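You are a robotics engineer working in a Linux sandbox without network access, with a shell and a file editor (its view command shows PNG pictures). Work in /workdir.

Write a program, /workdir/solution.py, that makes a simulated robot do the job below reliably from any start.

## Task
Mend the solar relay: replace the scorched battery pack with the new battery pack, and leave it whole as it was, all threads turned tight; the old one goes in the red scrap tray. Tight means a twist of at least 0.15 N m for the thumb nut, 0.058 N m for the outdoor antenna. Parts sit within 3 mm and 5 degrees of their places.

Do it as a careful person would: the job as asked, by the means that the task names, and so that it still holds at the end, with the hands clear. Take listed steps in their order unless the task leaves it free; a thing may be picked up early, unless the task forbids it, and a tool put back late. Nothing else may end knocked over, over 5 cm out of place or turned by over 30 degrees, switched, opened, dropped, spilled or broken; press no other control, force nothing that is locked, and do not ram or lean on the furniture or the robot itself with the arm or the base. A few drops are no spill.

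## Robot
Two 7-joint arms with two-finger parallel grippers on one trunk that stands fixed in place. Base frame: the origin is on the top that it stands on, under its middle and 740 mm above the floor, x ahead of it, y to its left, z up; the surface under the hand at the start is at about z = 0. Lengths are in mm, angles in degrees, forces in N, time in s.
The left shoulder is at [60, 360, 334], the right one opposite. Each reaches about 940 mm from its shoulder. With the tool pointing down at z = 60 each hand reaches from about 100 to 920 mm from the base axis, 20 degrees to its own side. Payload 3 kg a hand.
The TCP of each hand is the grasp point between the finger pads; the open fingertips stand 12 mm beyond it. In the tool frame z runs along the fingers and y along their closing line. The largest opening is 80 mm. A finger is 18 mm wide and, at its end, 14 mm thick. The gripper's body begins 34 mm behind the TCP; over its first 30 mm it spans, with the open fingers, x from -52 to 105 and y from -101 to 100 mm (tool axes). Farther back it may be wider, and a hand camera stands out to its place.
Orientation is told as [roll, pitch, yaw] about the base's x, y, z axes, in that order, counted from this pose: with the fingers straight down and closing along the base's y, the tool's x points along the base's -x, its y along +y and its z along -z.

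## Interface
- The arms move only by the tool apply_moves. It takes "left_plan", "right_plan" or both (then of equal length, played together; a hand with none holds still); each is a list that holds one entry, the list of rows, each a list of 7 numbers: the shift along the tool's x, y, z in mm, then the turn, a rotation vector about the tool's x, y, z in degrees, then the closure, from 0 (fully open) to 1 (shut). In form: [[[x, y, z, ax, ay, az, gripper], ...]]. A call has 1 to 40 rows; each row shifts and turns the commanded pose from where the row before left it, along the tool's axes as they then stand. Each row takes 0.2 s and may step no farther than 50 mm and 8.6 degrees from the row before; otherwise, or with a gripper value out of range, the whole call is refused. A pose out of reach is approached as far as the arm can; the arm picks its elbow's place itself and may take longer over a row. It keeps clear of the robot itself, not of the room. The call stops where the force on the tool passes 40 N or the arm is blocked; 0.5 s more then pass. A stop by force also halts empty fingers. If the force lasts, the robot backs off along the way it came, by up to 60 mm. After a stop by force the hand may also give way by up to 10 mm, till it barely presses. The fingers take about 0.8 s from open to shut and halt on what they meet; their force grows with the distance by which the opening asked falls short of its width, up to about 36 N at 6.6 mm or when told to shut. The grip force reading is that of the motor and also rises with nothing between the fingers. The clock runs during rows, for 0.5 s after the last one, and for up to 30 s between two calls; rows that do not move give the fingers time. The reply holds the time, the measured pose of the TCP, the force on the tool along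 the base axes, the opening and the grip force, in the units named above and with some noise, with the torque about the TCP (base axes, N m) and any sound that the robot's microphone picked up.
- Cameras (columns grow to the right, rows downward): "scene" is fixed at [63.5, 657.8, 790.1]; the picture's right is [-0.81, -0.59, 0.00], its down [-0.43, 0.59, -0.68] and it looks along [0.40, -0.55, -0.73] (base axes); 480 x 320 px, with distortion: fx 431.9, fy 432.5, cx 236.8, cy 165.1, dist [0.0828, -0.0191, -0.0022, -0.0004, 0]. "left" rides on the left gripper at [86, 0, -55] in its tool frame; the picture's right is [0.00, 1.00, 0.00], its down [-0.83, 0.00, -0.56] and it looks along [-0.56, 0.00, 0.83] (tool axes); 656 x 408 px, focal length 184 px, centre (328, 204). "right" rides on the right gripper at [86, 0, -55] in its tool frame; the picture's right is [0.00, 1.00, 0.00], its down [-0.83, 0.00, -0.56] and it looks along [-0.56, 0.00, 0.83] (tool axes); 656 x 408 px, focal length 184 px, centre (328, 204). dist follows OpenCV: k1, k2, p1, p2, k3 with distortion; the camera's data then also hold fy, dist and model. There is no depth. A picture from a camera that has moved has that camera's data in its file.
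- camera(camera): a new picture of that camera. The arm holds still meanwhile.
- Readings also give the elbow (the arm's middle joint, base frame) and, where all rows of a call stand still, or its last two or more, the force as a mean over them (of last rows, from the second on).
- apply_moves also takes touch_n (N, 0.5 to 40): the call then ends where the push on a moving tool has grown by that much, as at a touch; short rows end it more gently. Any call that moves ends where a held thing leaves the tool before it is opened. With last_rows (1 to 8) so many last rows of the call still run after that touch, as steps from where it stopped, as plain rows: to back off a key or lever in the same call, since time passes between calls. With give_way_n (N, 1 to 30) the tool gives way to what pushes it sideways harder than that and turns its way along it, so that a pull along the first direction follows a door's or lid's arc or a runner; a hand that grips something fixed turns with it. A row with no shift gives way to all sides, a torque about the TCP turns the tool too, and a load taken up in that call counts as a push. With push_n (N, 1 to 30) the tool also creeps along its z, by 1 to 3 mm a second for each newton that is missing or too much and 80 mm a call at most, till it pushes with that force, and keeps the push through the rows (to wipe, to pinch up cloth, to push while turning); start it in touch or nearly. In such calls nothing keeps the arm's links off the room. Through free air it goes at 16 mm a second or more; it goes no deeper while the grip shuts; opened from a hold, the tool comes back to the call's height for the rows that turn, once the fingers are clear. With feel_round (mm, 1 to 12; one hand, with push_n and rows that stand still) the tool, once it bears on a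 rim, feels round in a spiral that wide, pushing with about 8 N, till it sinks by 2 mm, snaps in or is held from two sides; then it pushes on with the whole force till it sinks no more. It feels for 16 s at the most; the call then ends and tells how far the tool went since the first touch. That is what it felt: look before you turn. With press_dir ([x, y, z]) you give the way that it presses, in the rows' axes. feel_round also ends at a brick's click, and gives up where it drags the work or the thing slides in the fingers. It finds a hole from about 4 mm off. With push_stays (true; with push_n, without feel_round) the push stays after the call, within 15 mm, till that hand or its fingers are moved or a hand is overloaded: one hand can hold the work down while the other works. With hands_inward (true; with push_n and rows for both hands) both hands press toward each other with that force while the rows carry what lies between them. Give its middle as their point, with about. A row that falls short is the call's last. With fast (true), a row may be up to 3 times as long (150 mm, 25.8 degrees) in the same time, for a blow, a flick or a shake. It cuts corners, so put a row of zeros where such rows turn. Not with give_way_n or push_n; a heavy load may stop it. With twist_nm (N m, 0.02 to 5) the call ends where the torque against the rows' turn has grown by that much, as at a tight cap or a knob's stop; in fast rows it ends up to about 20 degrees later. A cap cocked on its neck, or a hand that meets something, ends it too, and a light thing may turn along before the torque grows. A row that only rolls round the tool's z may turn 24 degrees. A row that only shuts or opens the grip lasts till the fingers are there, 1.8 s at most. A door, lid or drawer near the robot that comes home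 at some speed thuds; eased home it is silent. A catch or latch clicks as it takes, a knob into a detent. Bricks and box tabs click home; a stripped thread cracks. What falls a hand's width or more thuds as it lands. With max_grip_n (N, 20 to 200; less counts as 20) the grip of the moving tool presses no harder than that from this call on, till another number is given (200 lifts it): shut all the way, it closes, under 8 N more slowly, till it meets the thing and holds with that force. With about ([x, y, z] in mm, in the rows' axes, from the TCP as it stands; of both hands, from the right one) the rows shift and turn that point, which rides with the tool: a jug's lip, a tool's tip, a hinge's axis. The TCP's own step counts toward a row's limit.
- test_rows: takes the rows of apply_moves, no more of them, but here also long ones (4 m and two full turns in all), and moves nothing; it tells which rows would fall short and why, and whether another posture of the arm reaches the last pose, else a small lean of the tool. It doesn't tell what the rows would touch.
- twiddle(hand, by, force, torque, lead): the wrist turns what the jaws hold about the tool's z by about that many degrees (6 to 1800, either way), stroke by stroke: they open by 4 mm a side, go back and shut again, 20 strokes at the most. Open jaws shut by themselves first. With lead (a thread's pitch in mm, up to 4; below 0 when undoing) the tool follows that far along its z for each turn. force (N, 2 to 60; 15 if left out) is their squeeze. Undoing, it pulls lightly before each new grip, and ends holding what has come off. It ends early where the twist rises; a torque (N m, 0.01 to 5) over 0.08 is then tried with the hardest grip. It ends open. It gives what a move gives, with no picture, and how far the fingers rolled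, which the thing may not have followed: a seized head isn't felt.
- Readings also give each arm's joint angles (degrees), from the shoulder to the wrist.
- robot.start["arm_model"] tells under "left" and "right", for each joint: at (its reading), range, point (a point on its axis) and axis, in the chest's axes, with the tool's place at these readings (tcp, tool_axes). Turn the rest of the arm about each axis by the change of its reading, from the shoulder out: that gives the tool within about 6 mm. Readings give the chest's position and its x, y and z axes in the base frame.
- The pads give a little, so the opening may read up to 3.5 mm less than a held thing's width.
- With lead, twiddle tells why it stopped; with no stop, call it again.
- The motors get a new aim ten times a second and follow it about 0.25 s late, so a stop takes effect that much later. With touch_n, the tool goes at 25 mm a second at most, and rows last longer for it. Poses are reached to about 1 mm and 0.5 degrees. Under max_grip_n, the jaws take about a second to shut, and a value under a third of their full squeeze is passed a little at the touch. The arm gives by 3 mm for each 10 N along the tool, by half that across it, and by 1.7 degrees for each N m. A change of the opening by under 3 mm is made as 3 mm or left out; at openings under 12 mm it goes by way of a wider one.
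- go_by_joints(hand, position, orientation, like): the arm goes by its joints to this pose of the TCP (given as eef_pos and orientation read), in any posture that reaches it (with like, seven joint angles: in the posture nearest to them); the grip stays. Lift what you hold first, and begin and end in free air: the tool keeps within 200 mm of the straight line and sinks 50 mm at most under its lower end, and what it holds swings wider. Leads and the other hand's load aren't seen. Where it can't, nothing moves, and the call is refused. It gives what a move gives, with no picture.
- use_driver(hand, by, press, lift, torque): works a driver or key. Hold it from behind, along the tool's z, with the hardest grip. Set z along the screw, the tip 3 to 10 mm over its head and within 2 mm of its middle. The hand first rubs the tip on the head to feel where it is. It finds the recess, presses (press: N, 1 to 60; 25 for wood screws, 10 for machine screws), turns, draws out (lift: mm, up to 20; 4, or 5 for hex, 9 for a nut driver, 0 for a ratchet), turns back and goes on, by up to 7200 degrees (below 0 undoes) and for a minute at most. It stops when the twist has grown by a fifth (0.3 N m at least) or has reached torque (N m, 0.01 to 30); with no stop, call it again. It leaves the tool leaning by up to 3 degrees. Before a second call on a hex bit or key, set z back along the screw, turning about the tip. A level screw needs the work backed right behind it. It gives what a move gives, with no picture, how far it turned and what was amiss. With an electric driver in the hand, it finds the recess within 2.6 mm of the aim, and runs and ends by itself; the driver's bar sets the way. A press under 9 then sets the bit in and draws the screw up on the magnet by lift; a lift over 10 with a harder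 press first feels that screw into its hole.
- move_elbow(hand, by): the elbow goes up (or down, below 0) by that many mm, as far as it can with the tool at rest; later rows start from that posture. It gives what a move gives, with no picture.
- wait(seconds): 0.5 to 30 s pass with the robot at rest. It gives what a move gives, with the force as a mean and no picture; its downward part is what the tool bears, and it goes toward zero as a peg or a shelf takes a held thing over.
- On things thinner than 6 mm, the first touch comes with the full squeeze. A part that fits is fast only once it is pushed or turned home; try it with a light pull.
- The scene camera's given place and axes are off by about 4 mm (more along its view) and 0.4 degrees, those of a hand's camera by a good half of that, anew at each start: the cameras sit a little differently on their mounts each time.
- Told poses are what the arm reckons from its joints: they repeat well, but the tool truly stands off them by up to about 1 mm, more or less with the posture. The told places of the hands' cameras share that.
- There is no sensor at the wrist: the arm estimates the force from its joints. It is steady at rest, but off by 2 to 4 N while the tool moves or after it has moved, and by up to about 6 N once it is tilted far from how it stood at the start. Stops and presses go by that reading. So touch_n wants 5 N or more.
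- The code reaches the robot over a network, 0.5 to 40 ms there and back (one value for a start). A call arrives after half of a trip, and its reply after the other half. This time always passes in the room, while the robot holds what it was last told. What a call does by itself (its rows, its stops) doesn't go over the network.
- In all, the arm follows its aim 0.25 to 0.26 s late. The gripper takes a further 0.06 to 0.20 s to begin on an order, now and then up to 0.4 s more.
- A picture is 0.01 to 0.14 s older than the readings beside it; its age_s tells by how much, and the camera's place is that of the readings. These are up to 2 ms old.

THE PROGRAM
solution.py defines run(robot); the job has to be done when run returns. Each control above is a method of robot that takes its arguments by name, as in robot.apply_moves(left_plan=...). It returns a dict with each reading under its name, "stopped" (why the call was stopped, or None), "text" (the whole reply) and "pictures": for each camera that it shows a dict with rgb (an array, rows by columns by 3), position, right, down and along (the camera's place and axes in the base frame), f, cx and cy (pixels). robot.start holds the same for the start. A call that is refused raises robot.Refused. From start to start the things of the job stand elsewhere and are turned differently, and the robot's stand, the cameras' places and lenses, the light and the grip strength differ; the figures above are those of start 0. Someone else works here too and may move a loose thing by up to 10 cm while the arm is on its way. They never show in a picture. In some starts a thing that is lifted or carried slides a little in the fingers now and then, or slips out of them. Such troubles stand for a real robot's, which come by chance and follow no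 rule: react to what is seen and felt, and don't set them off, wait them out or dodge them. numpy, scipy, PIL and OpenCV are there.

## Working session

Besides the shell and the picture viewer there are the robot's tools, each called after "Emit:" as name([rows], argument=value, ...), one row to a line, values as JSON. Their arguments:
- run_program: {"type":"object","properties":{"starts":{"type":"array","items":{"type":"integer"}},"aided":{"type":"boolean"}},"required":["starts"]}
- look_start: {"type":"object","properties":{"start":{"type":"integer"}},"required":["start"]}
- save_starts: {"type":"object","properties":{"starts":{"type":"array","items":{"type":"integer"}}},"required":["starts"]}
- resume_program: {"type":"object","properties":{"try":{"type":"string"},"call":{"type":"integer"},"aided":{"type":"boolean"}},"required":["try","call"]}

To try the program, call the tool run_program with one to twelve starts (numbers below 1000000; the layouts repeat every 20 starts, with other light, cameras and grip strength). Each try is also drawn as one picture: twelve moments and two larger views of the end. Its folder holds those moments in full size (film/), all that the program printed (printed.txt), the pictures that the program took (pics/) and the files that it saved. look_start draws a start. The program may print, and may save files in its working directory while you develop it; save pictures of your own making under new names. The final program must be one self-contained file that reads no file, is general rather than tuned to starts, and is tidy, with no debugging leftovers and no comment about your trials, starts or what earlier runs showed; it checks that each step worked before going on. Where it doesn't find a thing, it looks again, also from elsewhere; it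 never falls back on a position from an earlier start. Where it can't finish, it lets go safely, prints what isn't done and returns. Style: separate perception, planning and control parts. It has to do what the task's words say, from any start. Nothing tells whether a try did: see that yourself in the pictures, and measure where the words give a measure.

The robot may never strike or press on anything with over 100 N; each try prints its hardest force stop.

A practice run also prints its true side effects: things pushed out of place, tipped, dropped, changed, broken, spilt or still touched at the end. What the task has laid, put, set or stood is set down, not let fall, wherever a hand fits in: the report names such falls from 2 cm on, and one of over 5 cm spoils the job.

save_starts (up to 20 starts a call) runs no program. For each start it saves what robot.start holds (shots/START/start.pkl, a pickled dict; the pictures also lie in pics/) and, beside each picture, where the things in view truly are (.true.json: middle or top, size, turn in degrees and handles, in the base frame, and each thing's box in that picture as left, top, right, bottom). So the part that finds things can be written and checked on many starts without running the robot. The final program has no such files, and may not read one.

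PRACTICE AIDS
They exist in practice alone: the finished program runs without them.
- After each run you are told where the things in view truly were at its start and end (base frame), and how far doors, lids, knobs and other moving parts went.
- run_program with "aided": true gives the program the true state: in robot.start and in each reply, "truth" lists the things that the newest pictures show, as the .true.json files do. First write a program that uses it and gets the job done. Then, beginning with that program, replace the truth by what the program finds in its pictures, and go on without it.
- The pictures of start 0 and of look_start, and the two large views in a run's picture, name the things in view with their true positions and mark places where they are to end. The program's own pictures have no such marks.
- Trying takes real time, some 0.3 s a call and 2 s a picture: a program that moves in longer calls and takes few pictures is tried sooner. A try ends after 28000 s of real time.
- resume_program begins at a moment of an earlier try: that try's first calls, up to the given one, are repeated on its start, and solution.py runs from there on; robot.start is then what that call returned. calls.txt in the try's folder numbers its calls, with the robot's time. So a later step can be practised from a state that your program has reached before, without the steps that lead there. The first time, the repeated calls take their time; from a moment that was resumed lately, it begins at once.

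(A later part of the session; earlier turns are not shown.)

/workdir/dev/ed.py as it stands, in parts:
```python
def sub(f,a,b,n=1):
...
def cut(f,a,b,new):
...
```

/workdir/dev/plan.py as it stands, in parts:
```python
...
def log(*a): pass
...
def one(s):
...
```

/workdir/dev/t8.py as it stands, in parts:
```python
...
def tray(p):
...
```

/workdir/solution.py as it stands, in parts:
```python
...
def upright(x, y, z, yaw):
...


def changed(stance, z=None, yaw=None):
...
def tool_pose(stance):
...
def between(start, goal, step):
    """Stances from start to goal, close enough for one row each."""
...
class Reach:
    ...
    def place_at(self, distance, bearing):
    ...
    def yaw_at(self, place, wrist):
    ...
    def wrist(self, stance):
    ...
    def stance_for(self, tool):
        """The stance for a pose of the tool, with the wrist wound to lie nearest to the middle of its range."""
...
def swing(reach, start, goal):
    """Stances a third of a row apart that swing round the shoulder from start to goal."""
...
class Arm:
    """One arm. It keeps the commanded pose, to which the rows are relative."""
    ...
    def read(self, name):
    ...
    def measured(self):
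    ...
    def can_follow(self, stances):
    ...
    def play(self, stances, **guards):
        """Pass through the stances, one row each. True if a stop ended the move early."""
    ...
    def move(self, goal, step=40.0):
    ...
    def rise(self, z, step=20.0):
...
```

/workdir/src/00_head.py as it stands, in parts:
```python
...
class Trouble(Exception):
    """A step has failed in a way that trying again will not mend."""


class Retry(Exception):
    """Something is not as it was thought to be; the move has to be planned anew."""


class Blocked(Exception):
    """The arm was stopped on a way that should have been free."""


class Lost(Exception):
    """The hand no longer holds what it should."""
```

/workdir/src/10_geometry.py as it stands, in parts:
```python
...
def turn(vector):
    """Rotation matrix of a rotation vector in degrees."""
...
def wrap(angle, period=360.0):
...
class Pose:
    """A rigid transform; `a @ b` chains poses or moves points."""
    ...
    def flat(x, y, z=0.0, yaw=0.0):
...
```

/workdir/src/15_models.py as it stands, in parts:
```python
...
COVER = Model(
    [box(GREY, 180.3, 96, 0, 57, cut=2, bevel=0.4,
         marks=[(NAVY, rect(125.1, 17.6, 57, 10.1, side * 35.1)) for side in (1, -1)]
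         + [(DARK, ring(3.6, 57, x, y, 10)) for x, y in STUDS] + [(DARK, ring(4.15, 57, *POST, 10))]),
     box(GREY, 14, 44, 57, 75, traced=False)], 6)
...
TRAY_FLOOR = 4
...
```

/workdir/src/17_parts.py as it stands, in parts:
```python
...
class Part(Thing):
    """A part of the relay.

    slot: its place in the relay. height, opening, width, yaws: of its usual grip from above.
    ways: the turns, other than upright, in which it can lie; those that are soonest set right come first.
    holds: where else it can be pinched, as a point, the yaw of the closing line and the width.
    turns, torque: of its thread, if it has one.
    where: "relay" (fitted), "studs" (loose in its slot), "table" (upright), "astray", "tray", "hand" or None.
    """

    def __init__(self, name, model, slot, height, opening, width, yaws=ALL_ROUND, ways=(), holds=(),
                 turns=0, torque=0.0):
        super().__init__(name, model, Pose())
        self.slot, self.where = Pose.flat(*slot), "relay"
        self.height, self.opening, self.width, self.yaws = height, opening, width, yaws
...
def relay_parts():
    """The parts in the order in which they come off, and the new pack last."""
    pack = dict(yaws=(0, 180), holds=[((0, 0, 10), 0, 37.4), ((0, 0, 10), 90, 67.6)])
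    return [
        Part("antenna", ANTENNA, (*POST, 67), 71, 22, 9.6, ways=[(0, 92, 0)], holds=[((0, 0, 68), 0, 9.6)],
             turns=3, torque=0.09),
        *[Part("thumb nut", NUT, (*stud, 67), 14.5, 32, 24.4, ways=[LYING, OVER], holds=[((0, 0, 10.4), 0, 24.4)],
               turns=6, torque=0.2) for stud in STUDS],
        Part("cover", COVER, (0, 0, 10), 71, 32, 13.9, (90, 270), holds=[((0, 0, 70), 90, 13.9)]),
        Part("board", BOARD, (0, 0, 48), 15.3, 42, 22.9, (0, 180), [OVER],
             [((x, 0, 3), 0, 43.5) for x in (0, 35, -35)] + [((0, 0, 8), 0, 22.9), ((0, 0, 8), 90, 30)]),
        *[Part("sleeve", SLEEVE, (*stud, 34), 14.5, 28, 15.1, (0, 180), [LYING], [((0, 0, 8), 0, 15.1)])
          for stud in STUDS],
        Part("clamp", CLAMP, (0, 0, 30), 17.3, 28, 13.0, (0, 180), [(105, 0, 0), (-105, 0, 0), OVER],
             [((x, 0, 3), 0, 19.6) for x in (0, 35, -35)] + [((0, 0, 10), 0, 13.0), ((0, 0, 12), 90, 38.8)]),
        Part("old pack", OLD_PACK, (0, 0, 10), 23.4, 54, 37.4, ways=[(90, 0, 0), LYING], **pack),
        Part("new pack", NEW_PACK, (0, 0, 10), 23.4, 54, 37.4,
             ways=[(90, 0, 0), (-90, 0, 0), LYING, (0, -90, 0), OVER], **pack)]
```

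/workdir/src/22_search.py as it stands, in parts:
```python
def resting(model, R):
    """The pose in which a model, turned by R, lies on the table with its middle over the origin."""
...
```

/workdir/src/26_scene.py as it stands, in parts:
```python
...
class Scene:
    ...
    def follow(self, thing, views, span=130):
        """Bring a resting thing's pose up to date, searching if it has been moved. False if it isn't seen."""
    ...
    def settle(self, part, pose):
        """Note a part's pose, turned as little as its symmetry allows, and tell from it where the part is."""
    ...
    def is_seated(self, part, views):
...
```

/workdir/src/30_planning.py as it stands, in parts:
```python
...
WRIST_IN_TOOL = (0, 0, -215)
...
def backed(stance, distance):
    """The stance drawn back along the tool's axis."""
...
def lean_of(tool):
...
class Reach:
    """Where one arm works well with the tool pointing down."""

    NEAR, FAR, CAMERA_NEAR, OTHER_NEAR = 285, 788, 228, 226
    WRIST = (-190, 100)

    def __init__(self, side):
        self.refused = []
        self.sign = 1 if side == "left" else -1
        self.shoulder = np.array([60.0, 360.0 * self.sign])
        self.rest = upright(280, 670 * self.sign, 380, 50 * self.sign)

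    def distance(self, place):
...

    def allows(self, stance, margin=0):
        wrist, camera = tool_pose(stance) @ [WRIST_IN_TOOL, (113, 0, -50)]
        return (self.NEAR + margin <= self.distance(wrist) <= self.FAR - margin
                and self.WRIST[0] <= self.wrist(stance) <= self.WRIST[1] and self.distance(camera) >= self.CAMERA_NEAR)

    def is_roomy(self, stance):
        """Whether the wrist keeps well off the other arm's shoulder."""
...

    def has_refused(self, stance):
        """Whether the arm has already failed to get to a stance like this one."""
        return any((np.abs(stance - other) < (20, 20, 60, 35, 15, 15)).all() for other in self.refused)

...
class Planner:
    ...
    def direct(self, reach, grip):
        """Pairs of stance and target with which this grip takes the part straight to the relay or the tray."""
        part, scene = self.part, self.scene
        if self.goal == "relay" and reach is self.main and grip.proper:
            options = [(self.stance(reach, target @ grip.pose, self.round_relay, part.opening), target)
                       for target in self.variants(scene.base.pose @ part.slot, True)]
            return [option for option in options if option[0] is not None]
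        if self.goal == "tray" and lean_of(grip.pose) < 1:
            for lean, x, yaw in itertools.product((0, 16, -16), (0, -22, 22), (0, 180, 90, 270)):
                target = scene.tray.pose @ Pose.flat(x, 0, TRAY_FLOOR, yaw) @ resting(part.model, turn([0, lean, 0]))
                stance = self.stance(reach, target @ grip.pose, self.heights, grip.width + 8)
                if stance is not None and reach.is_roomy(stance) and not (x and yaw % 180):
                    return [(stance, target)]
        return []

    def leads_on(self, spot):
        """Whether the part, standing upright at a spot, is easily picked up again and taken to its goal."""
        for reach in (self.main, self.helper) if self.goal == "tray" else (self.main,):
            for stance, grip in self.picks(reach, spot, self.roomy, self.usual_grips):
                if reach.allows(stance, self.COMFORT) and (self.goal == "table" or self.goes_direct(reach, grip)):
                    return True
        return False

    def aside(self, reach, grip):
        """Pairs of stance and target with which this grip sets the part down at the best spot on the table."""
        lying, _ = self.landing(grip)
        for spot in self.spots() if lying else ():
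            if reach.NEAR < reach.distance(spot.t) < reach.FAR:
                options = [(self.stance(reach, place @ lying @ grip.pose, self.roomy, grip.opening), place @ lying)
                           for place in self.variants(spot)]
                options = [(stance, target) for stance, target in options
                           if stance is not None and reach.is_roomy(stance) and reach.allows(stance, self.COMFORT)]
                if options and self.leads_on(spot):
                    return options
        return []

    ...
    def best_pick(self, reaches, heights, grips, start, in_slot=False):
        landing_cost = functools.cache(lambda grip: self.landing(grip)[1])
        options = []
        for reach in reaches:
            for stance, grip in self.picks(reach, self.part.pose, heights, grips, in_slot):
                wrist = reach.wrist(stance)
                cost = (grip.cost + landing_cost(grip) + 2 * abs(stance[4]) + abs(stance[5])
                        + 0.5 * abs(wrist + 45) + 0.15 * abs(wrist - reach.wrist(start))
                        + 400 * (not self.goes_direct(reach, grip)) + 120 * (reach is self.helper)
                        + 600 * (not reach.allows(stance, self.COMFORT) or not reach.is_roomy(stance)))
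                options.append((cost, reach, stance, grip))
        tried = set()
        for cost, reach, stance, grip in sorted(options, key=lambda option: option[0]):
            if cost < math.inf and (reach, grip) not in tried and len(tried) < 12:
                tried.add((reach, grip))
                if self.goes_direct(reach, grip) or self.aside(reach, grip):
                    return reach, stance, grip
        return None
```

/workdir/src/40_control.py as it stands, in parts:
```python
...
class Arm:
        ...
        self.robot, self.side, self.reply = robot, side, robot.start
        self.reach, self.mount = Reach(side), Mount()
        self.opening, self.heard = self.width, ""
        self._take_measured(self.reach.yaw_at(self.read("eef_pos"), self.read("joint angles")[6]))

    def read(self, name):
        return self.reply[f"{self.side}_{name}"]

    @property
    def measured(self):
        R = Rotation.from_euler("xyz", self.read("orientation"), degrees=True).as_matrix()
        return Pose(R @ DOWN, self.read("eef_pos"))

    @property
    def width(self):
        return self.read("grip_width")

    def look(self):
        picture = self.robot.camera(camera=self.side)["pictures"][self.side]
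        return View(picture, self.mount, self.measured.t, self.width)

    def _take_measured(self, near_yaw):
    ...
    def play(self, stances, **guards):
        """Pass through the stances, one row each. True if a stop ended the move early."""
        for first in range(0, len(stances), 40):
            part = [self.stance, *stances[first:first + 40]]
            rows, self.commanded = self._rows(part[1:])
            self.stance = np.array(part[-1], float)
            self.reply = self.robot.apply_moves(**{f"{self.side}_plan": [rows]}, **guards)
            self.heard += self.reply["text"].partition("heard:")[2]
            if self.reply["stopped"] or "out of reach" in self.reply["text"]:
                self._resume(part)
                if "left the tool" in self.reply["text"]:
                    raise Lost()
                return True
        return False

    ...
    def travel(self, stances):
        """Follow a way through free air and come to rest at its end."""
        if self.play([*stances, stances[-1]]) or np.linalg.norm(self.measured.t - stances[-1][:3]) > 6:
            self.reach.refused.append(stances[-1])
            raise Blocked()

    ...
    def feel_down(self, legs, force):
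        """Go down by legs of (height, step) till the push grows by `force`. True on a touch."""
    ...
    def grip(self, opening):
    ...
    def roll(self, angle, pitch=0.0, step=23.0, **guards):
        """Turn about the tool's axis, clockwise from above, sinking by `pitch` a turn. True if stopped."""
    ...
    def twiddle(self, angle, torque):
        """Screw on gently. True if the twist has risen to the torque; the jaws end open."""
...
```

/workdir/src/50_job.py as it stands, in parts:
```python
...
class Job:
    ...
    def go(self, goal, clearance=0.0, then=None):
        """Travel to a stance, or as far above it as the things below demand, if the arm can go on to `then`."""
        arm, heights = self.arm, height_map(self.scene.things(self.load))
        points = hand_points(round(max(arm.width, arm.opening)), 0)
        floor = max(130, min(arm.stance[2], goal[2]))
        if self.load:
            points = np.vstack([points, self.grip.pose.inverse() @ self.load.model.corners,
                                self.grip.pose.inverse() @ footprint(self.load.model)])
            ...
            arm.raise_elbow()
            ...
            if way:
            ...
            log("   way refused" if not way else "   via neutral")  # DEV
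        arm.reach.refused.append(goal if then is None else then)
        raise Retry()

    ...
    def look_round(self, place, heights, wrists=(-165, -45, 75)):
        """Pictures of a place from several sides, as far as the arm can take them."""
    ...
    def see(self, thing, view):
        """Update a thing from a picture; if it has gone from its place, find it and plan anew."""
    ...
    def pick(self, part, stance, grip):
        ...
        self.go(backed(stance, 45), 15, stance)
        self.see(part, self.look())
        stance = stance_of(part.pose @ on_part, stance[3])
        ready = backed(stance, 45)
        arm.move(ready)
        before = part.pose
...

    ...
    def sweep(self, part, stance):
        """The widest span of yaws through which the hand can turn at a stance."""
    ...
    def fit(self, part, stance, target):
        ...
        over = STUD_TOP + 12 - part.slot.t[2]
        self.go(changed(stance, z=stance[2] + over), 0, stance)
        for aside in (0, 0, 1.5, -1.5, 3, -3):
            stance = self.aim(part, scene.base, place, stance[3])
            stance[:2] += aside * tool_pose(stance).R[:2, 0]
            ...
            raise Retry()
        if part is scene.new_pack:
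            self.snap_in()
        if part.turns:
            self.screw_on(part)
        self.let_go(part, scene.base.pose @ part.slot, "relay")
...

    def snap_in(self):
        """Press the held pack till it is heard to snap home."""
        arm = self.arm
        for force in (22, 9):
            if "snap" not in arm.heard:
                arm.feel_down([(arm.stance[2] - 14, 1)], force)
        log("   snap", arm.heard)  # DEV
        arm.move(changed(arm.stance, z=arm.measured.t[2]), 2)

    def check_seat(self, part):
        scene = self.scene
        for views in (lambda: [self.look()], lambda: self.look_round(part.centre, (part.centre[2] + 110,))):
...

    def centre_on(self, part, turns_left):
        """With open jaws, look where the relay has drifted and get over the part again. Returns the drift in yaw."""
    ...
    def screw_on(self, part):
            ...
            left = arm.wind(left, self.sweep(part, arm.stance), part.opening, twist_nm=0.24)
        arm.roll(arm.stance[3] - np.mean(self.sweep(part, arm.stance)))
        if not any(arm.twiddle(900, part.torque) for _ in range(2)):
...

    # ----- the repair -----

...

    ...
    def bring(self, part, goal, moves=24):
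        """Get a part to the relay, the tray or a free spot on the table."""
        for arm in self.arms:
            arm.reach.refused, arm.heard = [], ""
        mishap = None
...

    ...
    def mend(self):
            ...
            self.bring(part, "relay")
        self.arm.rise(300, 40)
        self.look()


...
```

```bash
cd /workdir && cat > /tmp/exp.py <<'EOF'

def run(robot):
    L, R = Arm(robot, "left"), Arm(robot, "right")
    for a in (L, R): a.rise(380, 40)
    def to(arm, goal):
        way = swing(arm.reach, arm.stance, goal)[2::3]
        way = [s for a, b in zip([arm.stance] + way, way) for s in between(a, b, 45)]
        arm.play(way + [way[-1]])
        print(arm.side, arm.measured.t.round(), arm.read('joint angles'), arm.read('elbow'), arm.reply['text'].split('\n')[-1][:100])
    to(R, R.reach.rest)
    to(L, upright(350, -100, 330, L.reach.yaw_at(np.array([350, -100]), -45)))
    L.move(changed(L.stance, z=200))
    def table():
        for th in (-10, 15, 40, 65):
            row = []
            for r in (130, 150, 170, 190, 210, 230):
                p = R.reach.place_at(r, th)
                ok = ''
                for off in (0, 45, -45, 90, -90):
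                    g = L.reach.stance_for(tool_pose(upright(*p, 35, th + 180 + off)))
                    if not L.reach.WRIST[0] <= L.reach.wrist(g) <= L.reach.WRIST[1]: ok += '-'; continue
                    top = changed(g, z=100)
                    mid = upright(*R.reach.place_at(300, th + 10), 130, g[3])
                    way = between(L.stance, mid, 45) + between(mid, top, 45) + between(top, g, 45)
                    ok += 'Y' if L.can_follow(way) else 'n'
                    if off == 0 and ok == 'Y' and r > 170: pass
                row.append(f'{r}:{ok}')
            print(th, *row)
    print('side rest'); table()
    to(R, changed(R.reach.rest, z=700))
    for b in (0, 30):
        p = R.reach.place_at(350, b)
        to(R, upright(*p, 700, R.reach.yaw_at(p, 0)))
        print('dodge', b); table()
EOF
cat src/[0-4]*.py /tmp/exp.py | grep -v '# DEV$' > solution.py && python3 -m py_compile solution.py
```

```text
(no output)
```

Emit:
run_program(starts=[7], aided=true)

```text
start 7: the program ran to its end; ended at 19 s after 350 calls; force stops 0; side effects: none; picture: runs/032_start7/film.png
truly, at the start (base frame, mm): relay base middle [262.0, -135.0, 38.0], turned -112.0 degrees; solar cover middle [262.0, -135.0, 47.0], turned -112.0 degrees; new battery pack middle [338.0, 163.0, 10.0], turned 31.0 degrees; thumb nut middle [279.0, -94.0, 75.0], turned -112.0 degrees; thumb nut middle [246.0, -176.0, 75.0], turned -112.0 degrees; outdoor antenna middle [312.0, -80.0, 115.0], turned -112.0 degrees; red scrap tray top [227.0, -377.0, 4.0], turned -103.0 degrees; leaflet middle [559.0, -13.0, 133.0], turned -90.0 degrees; red scrap tray middle [227.0, -377.0, 12.0], turned -103.0 degrees
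truly, at the end (base frame, mm): relay base middle [262.0, -135.0, 38.0], turned -112.0 degrees; solar cover middle [262.0, -135.0, 47.0], turned -112.0 degrees; new battery pack middle [338.0, 163.0, 10.0], turned 31.0 degrees; thumb nut middle [279.0, -94.0, 75.0], turned -112.0 degrees; thumb nut middle [246.0, -176.0, 75.0], turned -112.0 degrees; red scrap tray top [227.0, -377.0, 4.0], turned -103.0 degrees; leaflet middle [559.0, -13.0, 133.0], turned -90.0 degrees; red scrap tray middle [227.0, -377.0, 12.0], turned -103.0 degrees
right [ 280. -670.  380.] [-37.9, -32.8, -14.4, 142.4, -8.2, 69.7, 2.9] [-35.1, -312.0, 643.1] chest axes: [[1.0, -0.0001, 0.0], [0.0001, 1.0, 0.0], [0.0, 0.0, 1.0]]
left [ 350. -100.  330.] [39.2, -0.5, 18.6, 119.5, -0.1, 60.9, -45.1] [102.2, 292.2, 651.1] chest axes: [[1.0, 0.0, 0.0], [0.0, 1.0, 0.0], [0.0, 0.0, 1.0]]
side rest
-10 130:nnnn- 150:nnnn- 170:nnnn- 190:nnnn- 210:nnnn- 230:nnnn-
15 130:nnnnn 150:nnnnn 170:nnnnn 190:YYYnn 210:YYYYY 230:YYYYY
40 130:nnnnn 150:nnnnn 170:nnnnn 190:YYYnn 210:YYYYY 230:YYYYY
65 130:nnnnn 150:nnnnn 170:nnnnn 190:nnnnn 210:YYYYY 230:YYYYY
right [ 280. -670.  700.] [-35.1, -17.9, -13.6, 80.4, -4.6, 116.8, -0.1] [32.1, -364.1, 658.9] chest axes: [[1.0, 0.0, 0.0], [0.0, 1.0, 0.0], [0.0, 0.0, 1.0]]
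right [ 409. -360.  700.] [-16.9, -22.8, 10.6, 84.9, 4.3, 117.4, -5.1] [19.1, -332.1, 657.3] chest axes: [[1.0, 0.0, 0.0], [0.0, 1.0, 0.0], [0.0, 0.0, 1.0]]
dodge 0
-10 130:nnnn- 150:nnnn- 170:nnnn- 190:nnnn- 210:YYYY- 230:YYYY-
15 130:nnnnn 150:nnnnn 170:YYnnn 190:YYYnn 210:YYYYY 230:YYYYY
40 130:nnnnn 150:nnnnn 170:YYnnn 190:YYYnn 210:YYYYY 230:YYYYY
65 130:nnnnn 150:nnnnn 170:nnnnn 190:YYYnn 210:YYYYY 230:YYYYY
right [ 363. -185.  700.] [-5.2, -24.7, 21.4, 84.5, 9.7, 118.3, -10.8] [1.0, -324.2, 652.9] chest axes: [[1.0, 0.0, 0.0], [0.0, 1.0, 0.0], [0.0, 0.0, 1.0]]
dodge 30
-10 130:nnnn- 150:nnnn- 170:nnnn- 190:YYYn- 210:YYYY- 230:YYYY-
15 130:nnnnn 150:nnnnn 170:YYnnn 190:YYYnn 210:YYYYY 230:YYYYY
40 130:nnnnn 150:nnnnn 170:YYnnn 190:YYYnn 210:YYYYY 230:YYYYY
65 130:nnnnn 150:nnnnn 170:nnnnn 190:YYYnn 210:YYYYY 230:YYYYY
```

```bash
cd /workdir && cat dev/ed.py && cat > /tmp/e.py <<'EOF'
exec(open('dev/ed.py').read())
f='src/00_head.py'
sub(f,'class Retry(Exception):','class Retry(Trouble):')
sub(f,'class Blocked(Exception):','class Blocked(Trouble):')
sub(f,'class Lost(Exception):','class Lost(Trouble):')
sub(f,'"""A step has failed in a way that trying again will not mend."""','"""A step has failed."""')
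f='src/30_planning.py'
sub(f,'NEAR, FAR, CAMERA_NEAR, OTHER_NEAR = 285, 788, 228, 226','NEAR, FAR, CAMERA_NEAR, OTHER_NEAR = 285, 788, 228, 190')
cut(f,'    def allows(self, stance, margin=0):','    def has_refused','''    def allows(self, stance):
        wrist, camera = tool_pose(stance) @ [WRIST_IN_TOOL, (113, 0, -50)]
        return (self.NEAR <= self.distance(wrist) <= self.FAR and self.distance(camera) >= self.CAMERA_NEAR
                and self.WRIST[0] <= self.wrist(stance) <= self.WRIST[1])

    def ease(self, stance):
        """By how much the wrist keeps off the limits of its reach and off the other arm's shoulder."""
        wrist = tool_pose(stance) @ WRIST_IN_TOOL
        own, other = self.distance(wrist), self.distance(wrist * (1, -1, 1))
        return min(own - self.NEAR, self.FAR - own, other - self.OTHER_NEAR)

''')
cut(f,'        if self.goal == "tray" and lean_of(grip.pose) < 1:','    def leads_on','''        if self.goal == "tray" and lean_of(grip.pose) < 3:
            options = []
            for lean, x, yaw in itertools.product((0, 14, -14, 24, -24), (0, -20, 20), range(0, 360, 30)):
                target = scene.tray.pose @ Pose.flat(x, 0, TRAY_FLOOR, yaw) @ resting(part.model, turn([0, lean, 0]))
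                stance = self.stance(reach, target @ grip.pose, self.heights, grip.width + 8)
                if stance is not None and reach.ease(stance) > 10:
                    cost = (abs(lean) + abs(x) / 5 + abs(wrap(yaw, 180)) / 8 + abs(reach.wrist(stance) + 45) / 30
                            + max(0, self.COMFORT - reach.ease(stance)))
                    options.append((cost, stance, target))
            return [option[1:] for option in sorted(options, key=lambda option: option[0])[:1]]
        return []

''')
sub(f,'if reach.allows(stance, self.COMFORT) and (self.goal == "table" or self.goes_direct(reach, grip)):','if reach.ease(stance) > self.COMFORT and (self.goal == "table" or self.goes_direct(reach, grip)):')
sub(f,'''                options = [(stance, target) for stance, target in options
                           if stance is not None and reach.is_roomy(stance) and reach.allows(stance, self.COMFORT)]
''','''                options = [(stance, target) for stance, target in options
                           if stance is not None and reach.ease(stance) > self.COMFORT]
''')
sub(f,'+ 600 * (not reach.allows(stance, self.COMFORT) or not reach.is_roomy(stance)))','+ 30 * max(0, self.COMFORT - 10 - reach.ease(stance)))')
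f='src/17_parts.py'
sub(f,'turns, torque: of its thread, if it has one.','turns, torque: of its thread, if it has one, and the twist at which that is tight (N m).')
sub(f,'turns=3, torque=0.09','turns=3, torque=0.058')
sub(f,'turns=6, torque=0.2)','turns=6, torque=0.15)')
f='src/40_control.py'
sub(f,'''    def look(self):
        picture''','''    @property
    def twist(self):
        return self.read("wrist_torque")[2]

    def look(self):
        picture''')
sub(f,'''            self.reach.refused.append(stances[-1])
            raise Blocked()''','''            self.reach.refused.append(stances[-1])
            raise Blocked("the arm was stopped on its way")''')
sub(f,'''                    raise Lost()''','''                    raise Lost("a part has slipped out")''')
f='src/50_job.py'
sub(f,'''        arm.reach.refused.append(goal if then is None else then)
        raise Retry()''','''        arm.reach.refused.append(goal if then is None else then)
        raise Retry("the arm finds no way")''')
sub(f,'''        self.see(part, self.look())

    def fit(''','''        self.see(part, self.look())
        scene.settle(part, part.pose)

    def fit(''')
cut(f,'        if part is scene.new_pack:\n            self.snap_in()','        if part.turns:\n            self.screw_on','''        if part is scene.new_pack and not self.snap_in():
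            arm.rise(stance[2] + over, 8)
            raise Retry()
''')
cut(f,'    def snap_in(self):','    def check_seat','''    def snap_in(self):
        """Press the held pack down. True if it is heard to snap home."""
        arm = self.arm
        for force in (22, 9):
            if "snap" not in arm.heard:
                arm.feel_down([(arm.stance[2] - 14, 1)], force)
        log("   snap", arm.heard)  # DEV
        arm.move(changed(arm.stance, z=arm.measured.t[2]), 2)
        return "snap" in arm.heard

''')
sub(f,'''        self.go(changed(stance, z=stance[2] + over), 0, stance)
''','''        self.go(changed(stance, z=stance[2] + over), 0, stance)
        arm.heard = ""
''')
sub(f,'arm.reach.refused, arm.heard = [], ""','arm.reach.refused = []')
cut(f,'        arm.roll(arm.stance[3] - np.mean(self.sweep(part, arm.stance)))','    # ----- the repair','''        self.tighten(part)

    def tighten(self, part):
        """Turn the part till the twist rises, then a little further, and measure the twist that it then takes."""
        arm = self.arm
        for _ in range(4):
            arm.roll(arm.stance[3] - np.mean(self.sweep(part, arm.stance)))
            if arm.twiddle(700, 1.1 * part.torque + 0.03):
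                arm.grip(0)
                arm.roll(3 + 33 * part.torque, step=2)
                arm.grip(0)
                held = arm.twist
                arm.grip(part.opening)
                log("   twist", part.name, held, held - arm.twist)  # DEV
                if held - arm.twist > 1.2 * part.torque:
                    return
            self.centre_on(part, 0)
        raise Trouble(f"the {part.name} does not get tight")

''')
cut(f,'        self.arm.rise(300, 40)\n','XXXXXX','') if False else None
s=open(f).read()
s=s[:s.index('        self.arm.rise(300, 40)\n')]+'''        self.inspect()

    def inspect(self):
        """Look the closed relay over."""
        scene = self.scene
        views = self.look_round(scene.base.centre, (230,))
        if not scene.follow(scene.base, views):
            raise Trouble("the relay does not look as it should")
        for part in scene.parts:
            if (part.turns or part.model is COVER) and not scene.is_seated(part, views):
                raise Trouble(f"the {part.name} is not in its place")

    def withdraw(self):
        """Set down whatever is held, let go and take the hand away."""
        with contextlib.suppress(Trouble):
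            if self.load:
                self.bring(self.load, "table", 4)
        with contextlib.suppress(Trouble):
            if self.load:
                self.arm.feel_down([(13, 4)], 6)
        with contextlib.suppress(Trouble):
            if not self.arm.opening:
                self.load = None
                self.arm.grip(min(80, self.arm.width + 8))
                self.arm.move(backed(self.arm.stance, 30), 15)
            if self.scene.leaflet:
                self.go(self.arm.reach.rest)

    def undone(self):
        """What is not where it should end."""
        return [f"the {part.name} is not in the {goal}" for part in self.scene.parts
                for goal in ["tray" if part is self.scene.old_pack else "relay"] if part.where != goal]


def run(robot):
    job = Job(robot)
    try:
        job.mend()
        print("The relay is mended.")
    except (Trouble, robot.Refused) as trouble:
        print("Not done:", "; ".join([str(trouble), *job.undone()]))
        log("TROUBLE", str(trouble))  # DEV
    with contextlib.suppress(robot.Refused):
        job.withdraw()
'''
open(f,'w').write(s)
EOF
python3 /tmp/e.py && ./build.sh dev && time python3 dev/plan.py
```

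```text
def sub(f,a,b,n=1):
    f='/workdir/'+f; s=open(f).read(); assert a in s,(f,a); assert n==0 or s.count(a)==n,(f,a,s.count(a)); open(f,'w').write(s.replace(a,b))
def cut(f,a,b,new):
    f='/workdir/'+f; s=open(f).read(); i=s.index(a); j=s.index(b,i) if b else len(s); open(f,'w').write(s[:i]+new+s[j:])
1970 solution.py
0 right sw284 133 sw284 154 sw284 154 298 150 161 167 209 9.8s
1 right sw284 162 sw284 143 sw284 166 260 187 107 217 271 9.3s
2 right sw284 144 sw284 140 sw284 171 278 154 116 214 253 10.2s
3 right sw108 164 sw284 182 sw284 173 257 188 140 238 442 9.6s
4 right sw284 134 sw108 156 sw284 171 335 238 163 234 234 9.0s
5 right sw284 138 sw284 159 sw284 164 159 162 136 152 232 [new pack>table H c0 w37.4 lean[-0.  0.][-0.  0.] t0] 12.0s
6 right sw284 134 sw284 164 sw284 164 277 241 120 101 184 [new pack>table M c100 w37.4 lean[-0.  0.][-0.  0.] t0] 12.0s
7 left sw284 129 sw284 158 sw284 164 524 207 171 106 235 [old pack>tray M c0 w37.4 lean[-0.  0.][ -0. -14.] t14] 8.9s
8 right sw284 134 sw284 153 sw284 167 231 271 141 142 294 [new pack>table M c0 w37.4 lean[-0.  0.][-0.  0.] t0] 11.0s
9 left sw284 134 sw284 155 sw284 166 326 213 153 149 153 [new pack>table H c0 w37.4 lean[-0.  0.][-0.  0.] t0] 10.3s
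10 left sw284 175 sw284 141 sw284 128 370 196 155 98 174 9.0s
11 right sw284 129 sw284 121 sw284 157 208 172 140 156 193 8.8s
12 right sw284 140 sw284 132 sw284 166 484 206 152 204 282 9.8s
13 right sw284 135 sw284 154 sw284 167 234 128 159 104 249 [old pack>tray M c0 w37.4 lean[-0.  0.][ 0. 14.] t14] [sleeve>relay M c55 w15.1 lean[-0.  0.][-0.  0.] t0] 9.0s
14 left sw284 144 sw284 129 sw284 151 223 273 121 147 273 8.7s
15 right sw284 175 sw284 167 sw284 169 264 177 144 107 261 [new pack>table M c100 w37.4 lean[-0.  0.][-0.  0.] t0] 10.7s
16 left sw284 136 sw284 165 sw284 167 384 195 132 101 222 5.9s
17 right sw284 144 sw284 130 sw284 163 256 188 99 119 178 [old pack>tray M c0 w37.4 lean[-0.  0.][ -0. -24.] t24] 4.0s
18 right sw284 136 sw284 164 sw284 178 261 231 141 178 119 [old pack>tray M c0 w37.4 lean[-0.  0.][ -0. -24.] t24] 4.8s
19 right sw284 167 sw284 163 sw284 169 312 401 98 107 227 4.4s
real	0m49.893s
user	1m34.477s
sys	0m2.634s
```

Emit:
run_program(starts=[200,201,202,204,205,206,207,208,209,213,217,218], aided=true)

```text
start 200: the program ran to its end; ended at 1071 s after 640 calls; force stops 0; side effects: none; picture: runs/033_start200/film.png
truly, at the start (base frame, mm): relay base middle [373.0, 83.0, 38.0], turned -167.0 degrees; solar cover middle [373.0, 83.0, 47.0], turned -167.0 degrees; new battery pack middle [346.0, 285.0, 10.0], turned -117.0 degrees; thumb nut middle [416.0, 93.0, 75.0], turned -167.0 degrees; thumb nut middle [330.0, 73.0, 75.0], turned -167.0 degrees; outdoor antenna middle [447.0, 74.0, 115.0], turned -167.0 degrees; red scrap tray top [397.0, -251.0, 4.0], turned -86.0 degrees; leaflet middle [614.0, 206.0, 133.0], turned -82.0 degrees; red scrap tray middle [397.0, -251.0, 12.0], turned -86.0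 degrees
truly, at the end (base frame, mm): relay base middle [378.0, 86.0, 38.0], turned -163.0 degrees; solar cover middle [378.0, 87.0, 47.0], turned -163.0 degrees; new battery pack middle [378.0, 86.0, 20.0], turned -163.0 degrees; thumb nut middle [420.0, 99.0, 75.0], turned 35.0 degrees; thumb nut middle [336.0, 74.0, 75.0], turned 121.0 degrees; outdoor antenna middle [452.0, 81.0, 115.0], turned 52.0 degrees; scorched battery pack middle [398.0, -247.0, 14.0], turned -87.0 degrees; red scrap tray top [397.0, -251.0, 4.0], turned -86.0 degrees; brown postal box lid flap middle [303.0, -870.0, 2.0], turned to 0.0 degrees (shut 90.0, open 0.0)
truly, parts that move: brown postal box lid flap turns from 90 (shut) to 0 (open) degrees: 0 at the start, 0 to 0 on the way, 0 at the end
The relay is mended.

start 201: the program ran to its end; ended at 917 s after 572 calls; force stops 0; side effects: none; picture: runs/033_start201/film.png
truly, at the start (base frame, mm): relay base middle [227.0, 111.0, 38.0], turned -117.0 degrees; solar cover middle [227.0, 111.0, 47.0], turned -117.0 degrees; new battery pack middle [385.0, 22.0, 10.0], turned -90.0 degrees; thumb nut middle [247.0, 150.0, 75.0], turned -117.0 degrees; thumb nut middle [207.0, 71.0, 75.0], turned -117.0 degrees; outdoor antenna middle [282.0, 161.0, 115.0], turned -117.0 degrees; red scrap tray top [350.0, -181.0, 4.0], turned -125.0 degrees; leaflet middle [623.0, 146.0, 133.0], turned -81.0 degrees; red scrap tray middle [350.0, -181.0, 12.0], turned -125.0 degrees
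truly, at the end (base frame, mm): relay base middle [227.0, 104.0, 38.0], turned -113.0 degrees; solar cover middle [227.0, 104.0, 47.0], turned -113.0 degrees; new battery pack middle [227.0, 104.0, 20.0], turned -113.0 degrees; thumb nut middle [244.0, 145.0, 75.0], turned -148.0 degrees; thumb nut middle [210.0, 64.0, 75.0], turned 149.0 degrees; outdoor antenna middle [278.0, 158.0, 115.0], turned 103.0 degrees; scorched battery pack middle [352.0, -179.0, 14.0], turned -124.0 degrees; red scrap tray top [350.0, -181.0, 4.0], turned -125.0 degrees; brown postal box lid flap middle [303.0, -870.0, 2.0], turned to 0.0 degrees (shut 90.0, open 0.0)
truly, parts that move: brown postal box lid flap turns from 90 (shut) to 0 (open) degrees: 0 at the start, 0 to 0 on the way, 0 at the end
The relay is mended.

start 202: the program ran to its end; ended at 613 s after 327 calls; force stops 0; side effects: none; picture: runs/033_start202/film.png
truly, at the start (base frame, mm): relay base middle [278.0, 56.0, 38.0], turned -132.0 degrees; solar cover middle [278.0, 56.0, 47.0], turned -132.0 degrees; new battery pack middle [282.0, 228.0, 10.0], turned 177.0 degrees; thumb nut middle [308.0, 89.0, 75.0], turned -132.0 degrees; thumb nut middle [249.0, 24.0, 75.0], turned -132.0 degrees; outdoor antenna middle [345.0, 91.0, 115.0], turned -132.0 degrees; red scrap tray top [293.0, -167.0, 4.0], turned 145.0 degrees; leaflet middle [567.0, -147.0, 133.0], turned -77.0 degrees
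truly, at the end (base frame, mm): relay base middle [278.0, 57.0, 38.0], turned -130.0 degrees; solar cover middle [509.0, 211.0, 37.0], turned -80.0 degrees
Not done: the old pack is not to be found; the antenna is not in the relay; the thumb nut is not in the relay; the thumb nut is not in the relay; the cover is not in the relay; the board is not in the relay; the sleeve is not in the relay; the sleeve is not in the relay; the clamp is not in the relay; the new pack is not in the relay

start 204: the program ran to its end; ended at 1048 s after 692 calls; force stops 0; side effects: none; picture: runs/033_start204/film.png
truly, at the start (base frame, mm): relay base middle [176.0, 68.0, 38.0], turned -122.0 degrees; solar cover middle [176.0, 68.0, 47.0], turned -122.0 degrees; new battery pack middle [321.0, 172.0, 10.0], turned -113.0 degrees; thumb nut middle [200.0, 105.0, 75.0], turned -122.0 degrees; thumb nut middle [153.0, 31.0, 75.0], turned -122.0 degrees; outdoor antenna middle [235.0, 114.0, 115.0], turned -122.0 degrees; red scrap tray top [511.0, -96.0, 4.0], turned -84.0 degrees; leaflet middle [620.0, 232.0, 133.0], turned -90.0 degrees; red scrap tray middle [511.0, -96.0, 12.0], turned -84.0 degrees
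truly, at the end (base frame, mm): relay base middle [172.0, 63.0, 38.0], turned -117.0 degrees; solar cover middle [171.0, 63.0, 47.0], turned -116.0 degrees; new battery pack middle [172.0, 63.0, 20.0], turned -116.0 degrees; thumb nut middle [191.0, 103.0, 75.0], turned 146.0 degrees; thumb nut middle [152.0, 24.0, 75.0], turned -163.0 degrees; outdoor antenna middle [226.0, 114.0, 115.0], turned 108.0 degrees; scorched battery pack middle [511.0, -96.0, 14.0], turned -84.0 degrees; red scrap tray top [511.0, -96.0, 4.0], turned -84.0 degrees; brown postal box lid flap middle [303.0, -870.0, 2.0], turned to 0.0 degrees (shut 90.0, open 0.0)
truly, parts that move: brown postal box lid flap turns from 90 (shut) to 0 (open) degrees: 0 at the start, 0 to 0 on the way, 0 at the end
The relay is mended.

start 205: the program ran to its end; ended at 1040 s after 653 calls; force stops 0; side effects: none; picture: runs/033_start205/film.png
truly, at the start (base frame, mm): relay base middle [333.0, 184.0, 38.0], turned -135.0 degrees; solar cover middle [333.0, 184.0, 47.0], turned -135.0 degrees; new battery pack middle [520.0, 317.0, 10.0], turned 76.0 degrees; thumb nut middle [364.0, 215.0, 75.0], turned -135.0 degrees; thumb nut middle [302.0, 153.0, 75.0], turned -135.0 degrees; outdoor antenna middle [401.0, 215.0, 115.0], turned -135.0 degrees; red scrap tray top [332.0, -108.0, 4.0], turned -65.0 degrees; leaflet middle [629.0, -72.0, 133.0], turned -96.0 degrees; red scrap tray middle [332.0, -108.0, 12.0], turned -65.0 degrees
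truly, at the end (base frame, mm): relay base middle [333.0, 183.0, 38.0], turned -135.0 degrees; battery clamp middle [429.0, -27.0, 8.0], turned -80.0 degrees; short sleeve middle [301.0, 36.0, 7.0], turned -135.0 degrees; short sleeve middle [365.0, 52.0, 7.0], turned -153.0 degrees; radio board middle [300.0, 340.0, 6.0], turned -140.0 degrees; solar cover middle [124.0, 132.0, 37.0], turned -80.0 degrees; new battery pack middle [491.0, 244.0, 10.0], turned 160.0 degrees; thumb nut middle [237.0, 53.0, 8.0], turned 73.0 degrees; thumb nut middle [476.0, 164.0, 8.0], turned 118.0 degrees; outdoor antenna middle [471.0, 49.0, 7.0], turned 51.0 degrees; scorched battery pack middle [331.0, -106.0, 14.0], turned -65.0 degrees; red scrap tray top [332.0, -108.0, 4.0], turned -65.0 degrees
Not done: the new pack could not be moved; the antenna is not in the relay; the thumb nut is not in the relay; the thumb nut is not in the relay; the cover is not in the relay; the board is not in the relay; the sleeve is not in the relay; the sleeve is not in the relay; the clamp is not in the relay; the new pack is not in the relay

start 206: the program ran to its end; ended at 940 s after 575 calls; force stops 0; side effects: none; picture: runs/033_start206/film.png
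truly, at the start (base frame, mm): relay base middle [336.0, 65.0, 38.0], turned -119.0 degrees; solar cover middle [336.0, 65.0, 47.0], turned -119.0 degrees; new battery pack middle [445.0, 211.0, 10.0], turned -9.0 degrees; thumb nut middle [357.0, 103.0, 75.0], turned -119.0 degrees; thumb nut middle [314.0, 26.0, 75.0], turned -119.0 degrees; outdoor antenna middle [392.0, 113.0, 115.0], turned -119.0 degrees; red scrap tray top [367.0, -178.0, 4.0], turned -38.0 degrees; leaflet middle [598.0, -187.0, 133.0], turned -86.0 degrees; red scrap tray middle [367.0, -178.0, 12.0], turned -38.0 degrees
truly, at the end (base frame, mm): relay base middle [336.0, 63.0, 38.0], turned -119.0 degrees; solar cover middle [336.0, 63.0, 47.0], turned -119.0 degrees; new battery pack middle [336.0, 63.0, 20.0], turned -119.0 degrees; thumb nut middle [357.0, 102.0, 75.0], turned 76.0 degrees; thumb nut middle [315.0, 25.0, 75.0], turned 64.0 degrees; outdoor antenna middle [392.0, 112.0, 115.0], turned 110.0 degrees; red scrap tray top [367.0, -178.0, 4.0], turned -38.0 degrees
The relay is mended.

start 207: the program ran to its end; ended at 659 s after 368 calls; force stops 1, the hardest at 40 N; side effects: none; picture: runs/033_start207/film.png
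truly, at the start (base frame, mm): relay base middle [262.0, -135.0, 38.0], turned -112.0 degrees; solar cover middle [262.0, -135.0, 47.0], turned -112.0 degrees; new battery pack middle [338.0, 163.0, 10.0], turned 31.0 degrees; thumb nut middle [279.0, -94.0, 75.0], turned -112.0 degrees; thumb nut middle [246.0, -176.0, 75.0], turned -112.0 degrees; outdoor antenna middle [312.0, -80.0, 115.0], turned -112.0 degrees; red scrap tray top [227.0, -377.0, 4.0], turned -103.0 degrees; leaflet middle [559.0, -13.0, 133.0], turned -90.0 degrees; red scrap tray middle [227.0, -377.0, 12.0], turned -103.0 degrees
truly, at the end (base frame, mm): relay base middle [263.0, -134.0, 38.0], turned -111.0 degrees; short sleeve middle [252.0, 4.0, 7.0], turned -60.0 degrees; short sleeve middle [396.0, -28.0, 7.0], turned -15.0 degrees; radio board middle [220.0, 67.0, 6.0], turned -120.0 degrees; solar cover middle [444.0, 356.0, 37.0], turned -120.0 degrees; new battery pack middle [338.0, 163.0, 10.0], turned 31.0 degrees; thumb nut middle [316.0, 20.0, 8.0], turned 161.0 degrees; thumb nut middle [348.0, -268.0, 8.0], turned 3.0 degrees; outdoor antenna middle [380.0, -189.0, 48.0], turned 70.0 degrees; scorched battery pack middle [380.0, 67.0, 10.0], turned -40.0 degrees; red scrap tray top [227.0, -377.0, 4.0], turned -103.0 degrees; leaflet middle [559.0, -13.0, 133.0], turned -90.0 degrees
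Not done: there is no place for the old pack; the antenna is not in the relay; the thumb nut is not in the relay; the thumb nut is not in the relay; the cover is not in the relay; the board is not in the relay; the sleeve is not in the relay; the sleeve is not in the relay; the clamp is not in the relay; the old pack is not in the tray; the new pack is not in the relay

start 208: the program ran to its end; ended at 1000 s after 617 calls; force stops 0; side effects: none; picture: runs/033_start208/film.png
truly, at the start (base frame, mm): relay base middle [386.0, 166.0, 38.0], turned -85.0 degrees; solar cover middle [386.0, 166.0, 47.0], turned -85.0 degrees; new battery pack middle [303.0, 365.0, 10.0], turned 140.0 degrees; thumb nut middle [382.0, 210.0, 75.0], turned -85.0 degrees; thumb nut middle [389.0, 122.0, 75.0], turned -85.0 degrees; outdoor antenna middle [406.0, 238.0, 115.0], turned -85.0 degrees; red scrap tray top [362.0, -110.0, 4.0], turned -106.0 degrees; leaflet middle [597.0, 183.0, 133.0], turned -80.0 degrees; red scrap tray middle [362.0, -110.0, 12.0], turned -106.0 degrees
truly, at the end (base frame, mm): relay base middle [381.0, 167.0, 38.0], turned -91.0 degrees; solar cover middle [381.0, 168.0, 47.0], turned -91.0 degrees; new battery pack middle [381.0, 167.0, 20.0], turned -91.0 degrees; thumb nut middle [381.0, 211.0, 75.0], turned -162.0 degrees; thumb nut middle [380.0, 123.0, 75.0], turned -173.0 degrees; outdoor antenna middle [407.0, 237.0, 115.0], turned 135.0 degrees
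Not done: the antenna does not get tight; the antenna is not in the relay

start 209: the program ran to its end; ended at 962 s after 617 calls; force stops 0; side effects: none; picture: runs/033_start209/film.png
truly, at the start (base frame, mm): relay base middle [209.0, -123.0, 38.0], turned -123.0 degrees; solar cover middle [209.0, -123.0, 47.0], turned -123.0 degrees; new battery pack middle [197.0, 105.0, 10.0], turned 70.0 degrees; thumb nut middle [233.0, -86.0, 75.0], turned -123.0 degrees; thumb nut middle [185.0, -160.0, 75.0], turned -123.0 degrees; outdoor antenna middle [269.0, -78.0, 115.0], turned -123.0 degrees; red scrap tray top [378.0, -341.0, 4.0], turned -84.0 degrees; leaflet middle [588.0, 48.0, 133.0], turned -90.0 degrees; red scrap tray middle [378.0, -341.0, 12.0], turned -84.0 degrees
truly, at the end (base frame, mm): relay base middle [207.0, -122.0, 38.0], turned -125.0 degrees; solar cover middle [208.0, -123.0, 47.0], turned -125.0 degrees; thumb nut middle [232.0, -86.0, 75.0], turned 142.0 degrees; thumb nut middle [364.0, -125.0, 8.0], turned 88.0 degrees; outdoor antenna middle [316.0, -205.0, 48.0], turned 63.0 degrees; scorched battery pack middle [376.0, -323.0, 14.0], turned -84.0 degrees; red scrap tray top [378.0, -341.0, 4.0], turned -84.0 degrees
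Not done: the thumb nut does not get tight; the antenna is not in the relay; the thumb nut is not in the relay; the thumb nut is not in the relay

start 213: the program ran to its end; ended at 963 s after 598 calls; force stops 0; side effects: none; picture: runs/033_start213/film.png
truly, at the start (base frame, mm): relay base middle [279.0, 93.0, 38.0], turned -136.0 degrees; solar cover middle [279.0, 93.0, 47.0], turned -136.0 degrees; new battery pack middle [290.0, 276.0, 10.0], turned 172.0 degrees; thumb nut middle [310.0, 123.0, 75.0], turned -136.0 degrees; thumb nut middle [247.0, 62.0, 75.0], turned -136.0 degrees; outdoor antenna middle [347.0, 123.0, 115.0], turned -136.0 degrees; red scrap tray top [341.0, -278.0, 4.0], turned -93.0 degrees; leaflet middle [569.0, -28.0, 133.0], turned -102.0 degrees; red scrap tray middle [341.0, -278.0, 12.0], turned -93.0 degrees
truly, at the end (base frame, mm): relay base middle [283.0, 94.0, 38.0], turned -137.0 degrees; solar cover middle [283.0, 94.0, 47.0], turned -137.0 degrees
The relay is mended.

start 217: the program ran to its end; ended at 589 s after 320 calls; force stops 0; side effects: none; picture: runs/033_start217/film.png
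truly, at the start (base frame, mm): relay base middle [230.0, 84.0, 38.0], turned -177.0 degrees; solar cover middle [230.0, 84.0, 47.0], turned -177.0 degrees; new battery pack middle [349.0, 268.0, 10.0], turned 113.0 degrees; thumb nut middle [274.0, 87.0, 75.0], turned -177.0 degrees; thumb nut middle [186.0, 82.0, 75.0], turned -177.0 degrees; outdoor antenna middle [301.0, 62.0, 115.0], turned -177.0 degrees; red scrap tray top [313.0, -301.0, 4.0], turned -90.0 degrees; leaflet middle [612.0, 149.0, 133.0], turned -92.0 degrees; red scrap tray middle [313.0, -301.0, 12.0], turned -90.0 degrees
truly, at the end (base frame, mm): relay base middle [229.0, 84.0, 38.0], turned -175.0 degrees; short sleeve middle [205.0, 181.0, 7.0], turned -105.0 degrees; new battery pack middle [349.0, 268.0, 10.0], turned 113.0 degrees; thumb nut middle [252.0, 212.0, 8.0], turned -136.0 degrees; outdoor antenna middle [237.0, -60.0, 48.0], turned 8.0 degrees
Not done: the old pack is not to be found; the antenna is not in the relay; the thumb nut is not in the relay; the thumb nut is not in the relay; the cover is not in the relay; the board is not in the relay; the sleeve is not in the relay; the sleeve is not in the relay; the clamp is not in the relay; the new pack is not in the relay

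start 218: the program ran to its end; ended at 630 s after 544 calls; force stops 0; side effects: none; picture: runs/033_start218/film.png
truly, at the start (base frame, mm): relay base middle [256.0, 120.0, 38.0], turned -137.0 degrees; solar cover middle [256.0, 120.0, 47.0], turned -137.0 degrees; new battery pack middle [419.0, 260.0, 10.0], turned -118.0 degrees; thumb nut middle [288.0, 150.0, 75.0], turned -137.0 degrees; thumb nut middle [224.0, 90.0, 75.0], turned -137.0 degrees; outdoor antenna middle [325.0, 149.0, 115.0], turned -137.0 degrees; red scrap tray top [291.0, -341.0, 4.0], turned -60.0 degrees; leaflet middle [553.0, -23.0, 133.0], turned -102.0 degrees
truly, at the end (base frame, mm): relay base middle [256.0, 119.0, 38.0], turned -135.0 degrees; battery clamp middle [256.0, 119.0, 38.0], turned -135.0 degrees; radio board middle [256.0, 119.0, 54.0], turned -135.0 degrees; solar cover middle [349.0, -124.0, 37.0], turned -100.0 degrees; new battery pack middle [419.0, 260.0, 10.0], turned -118.0 degrees; thumb nut middle [332.0, 292.0, 8.0], turned -137.0 degrees; outdoor antenna middle [363.0, 35.0, 48.0], turned 41.0 degrees; scorched battery pack middle [256.0, 119.0, 20.0], turned -135.0 degrees
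Not done: the board could not be moved; the antenna is not in the relay; the thumb nut is not in the relay; the thumb nut is not in the relay; the cover is not in the relay; the old pack is not in the tray; the new pack is not in the relay
```

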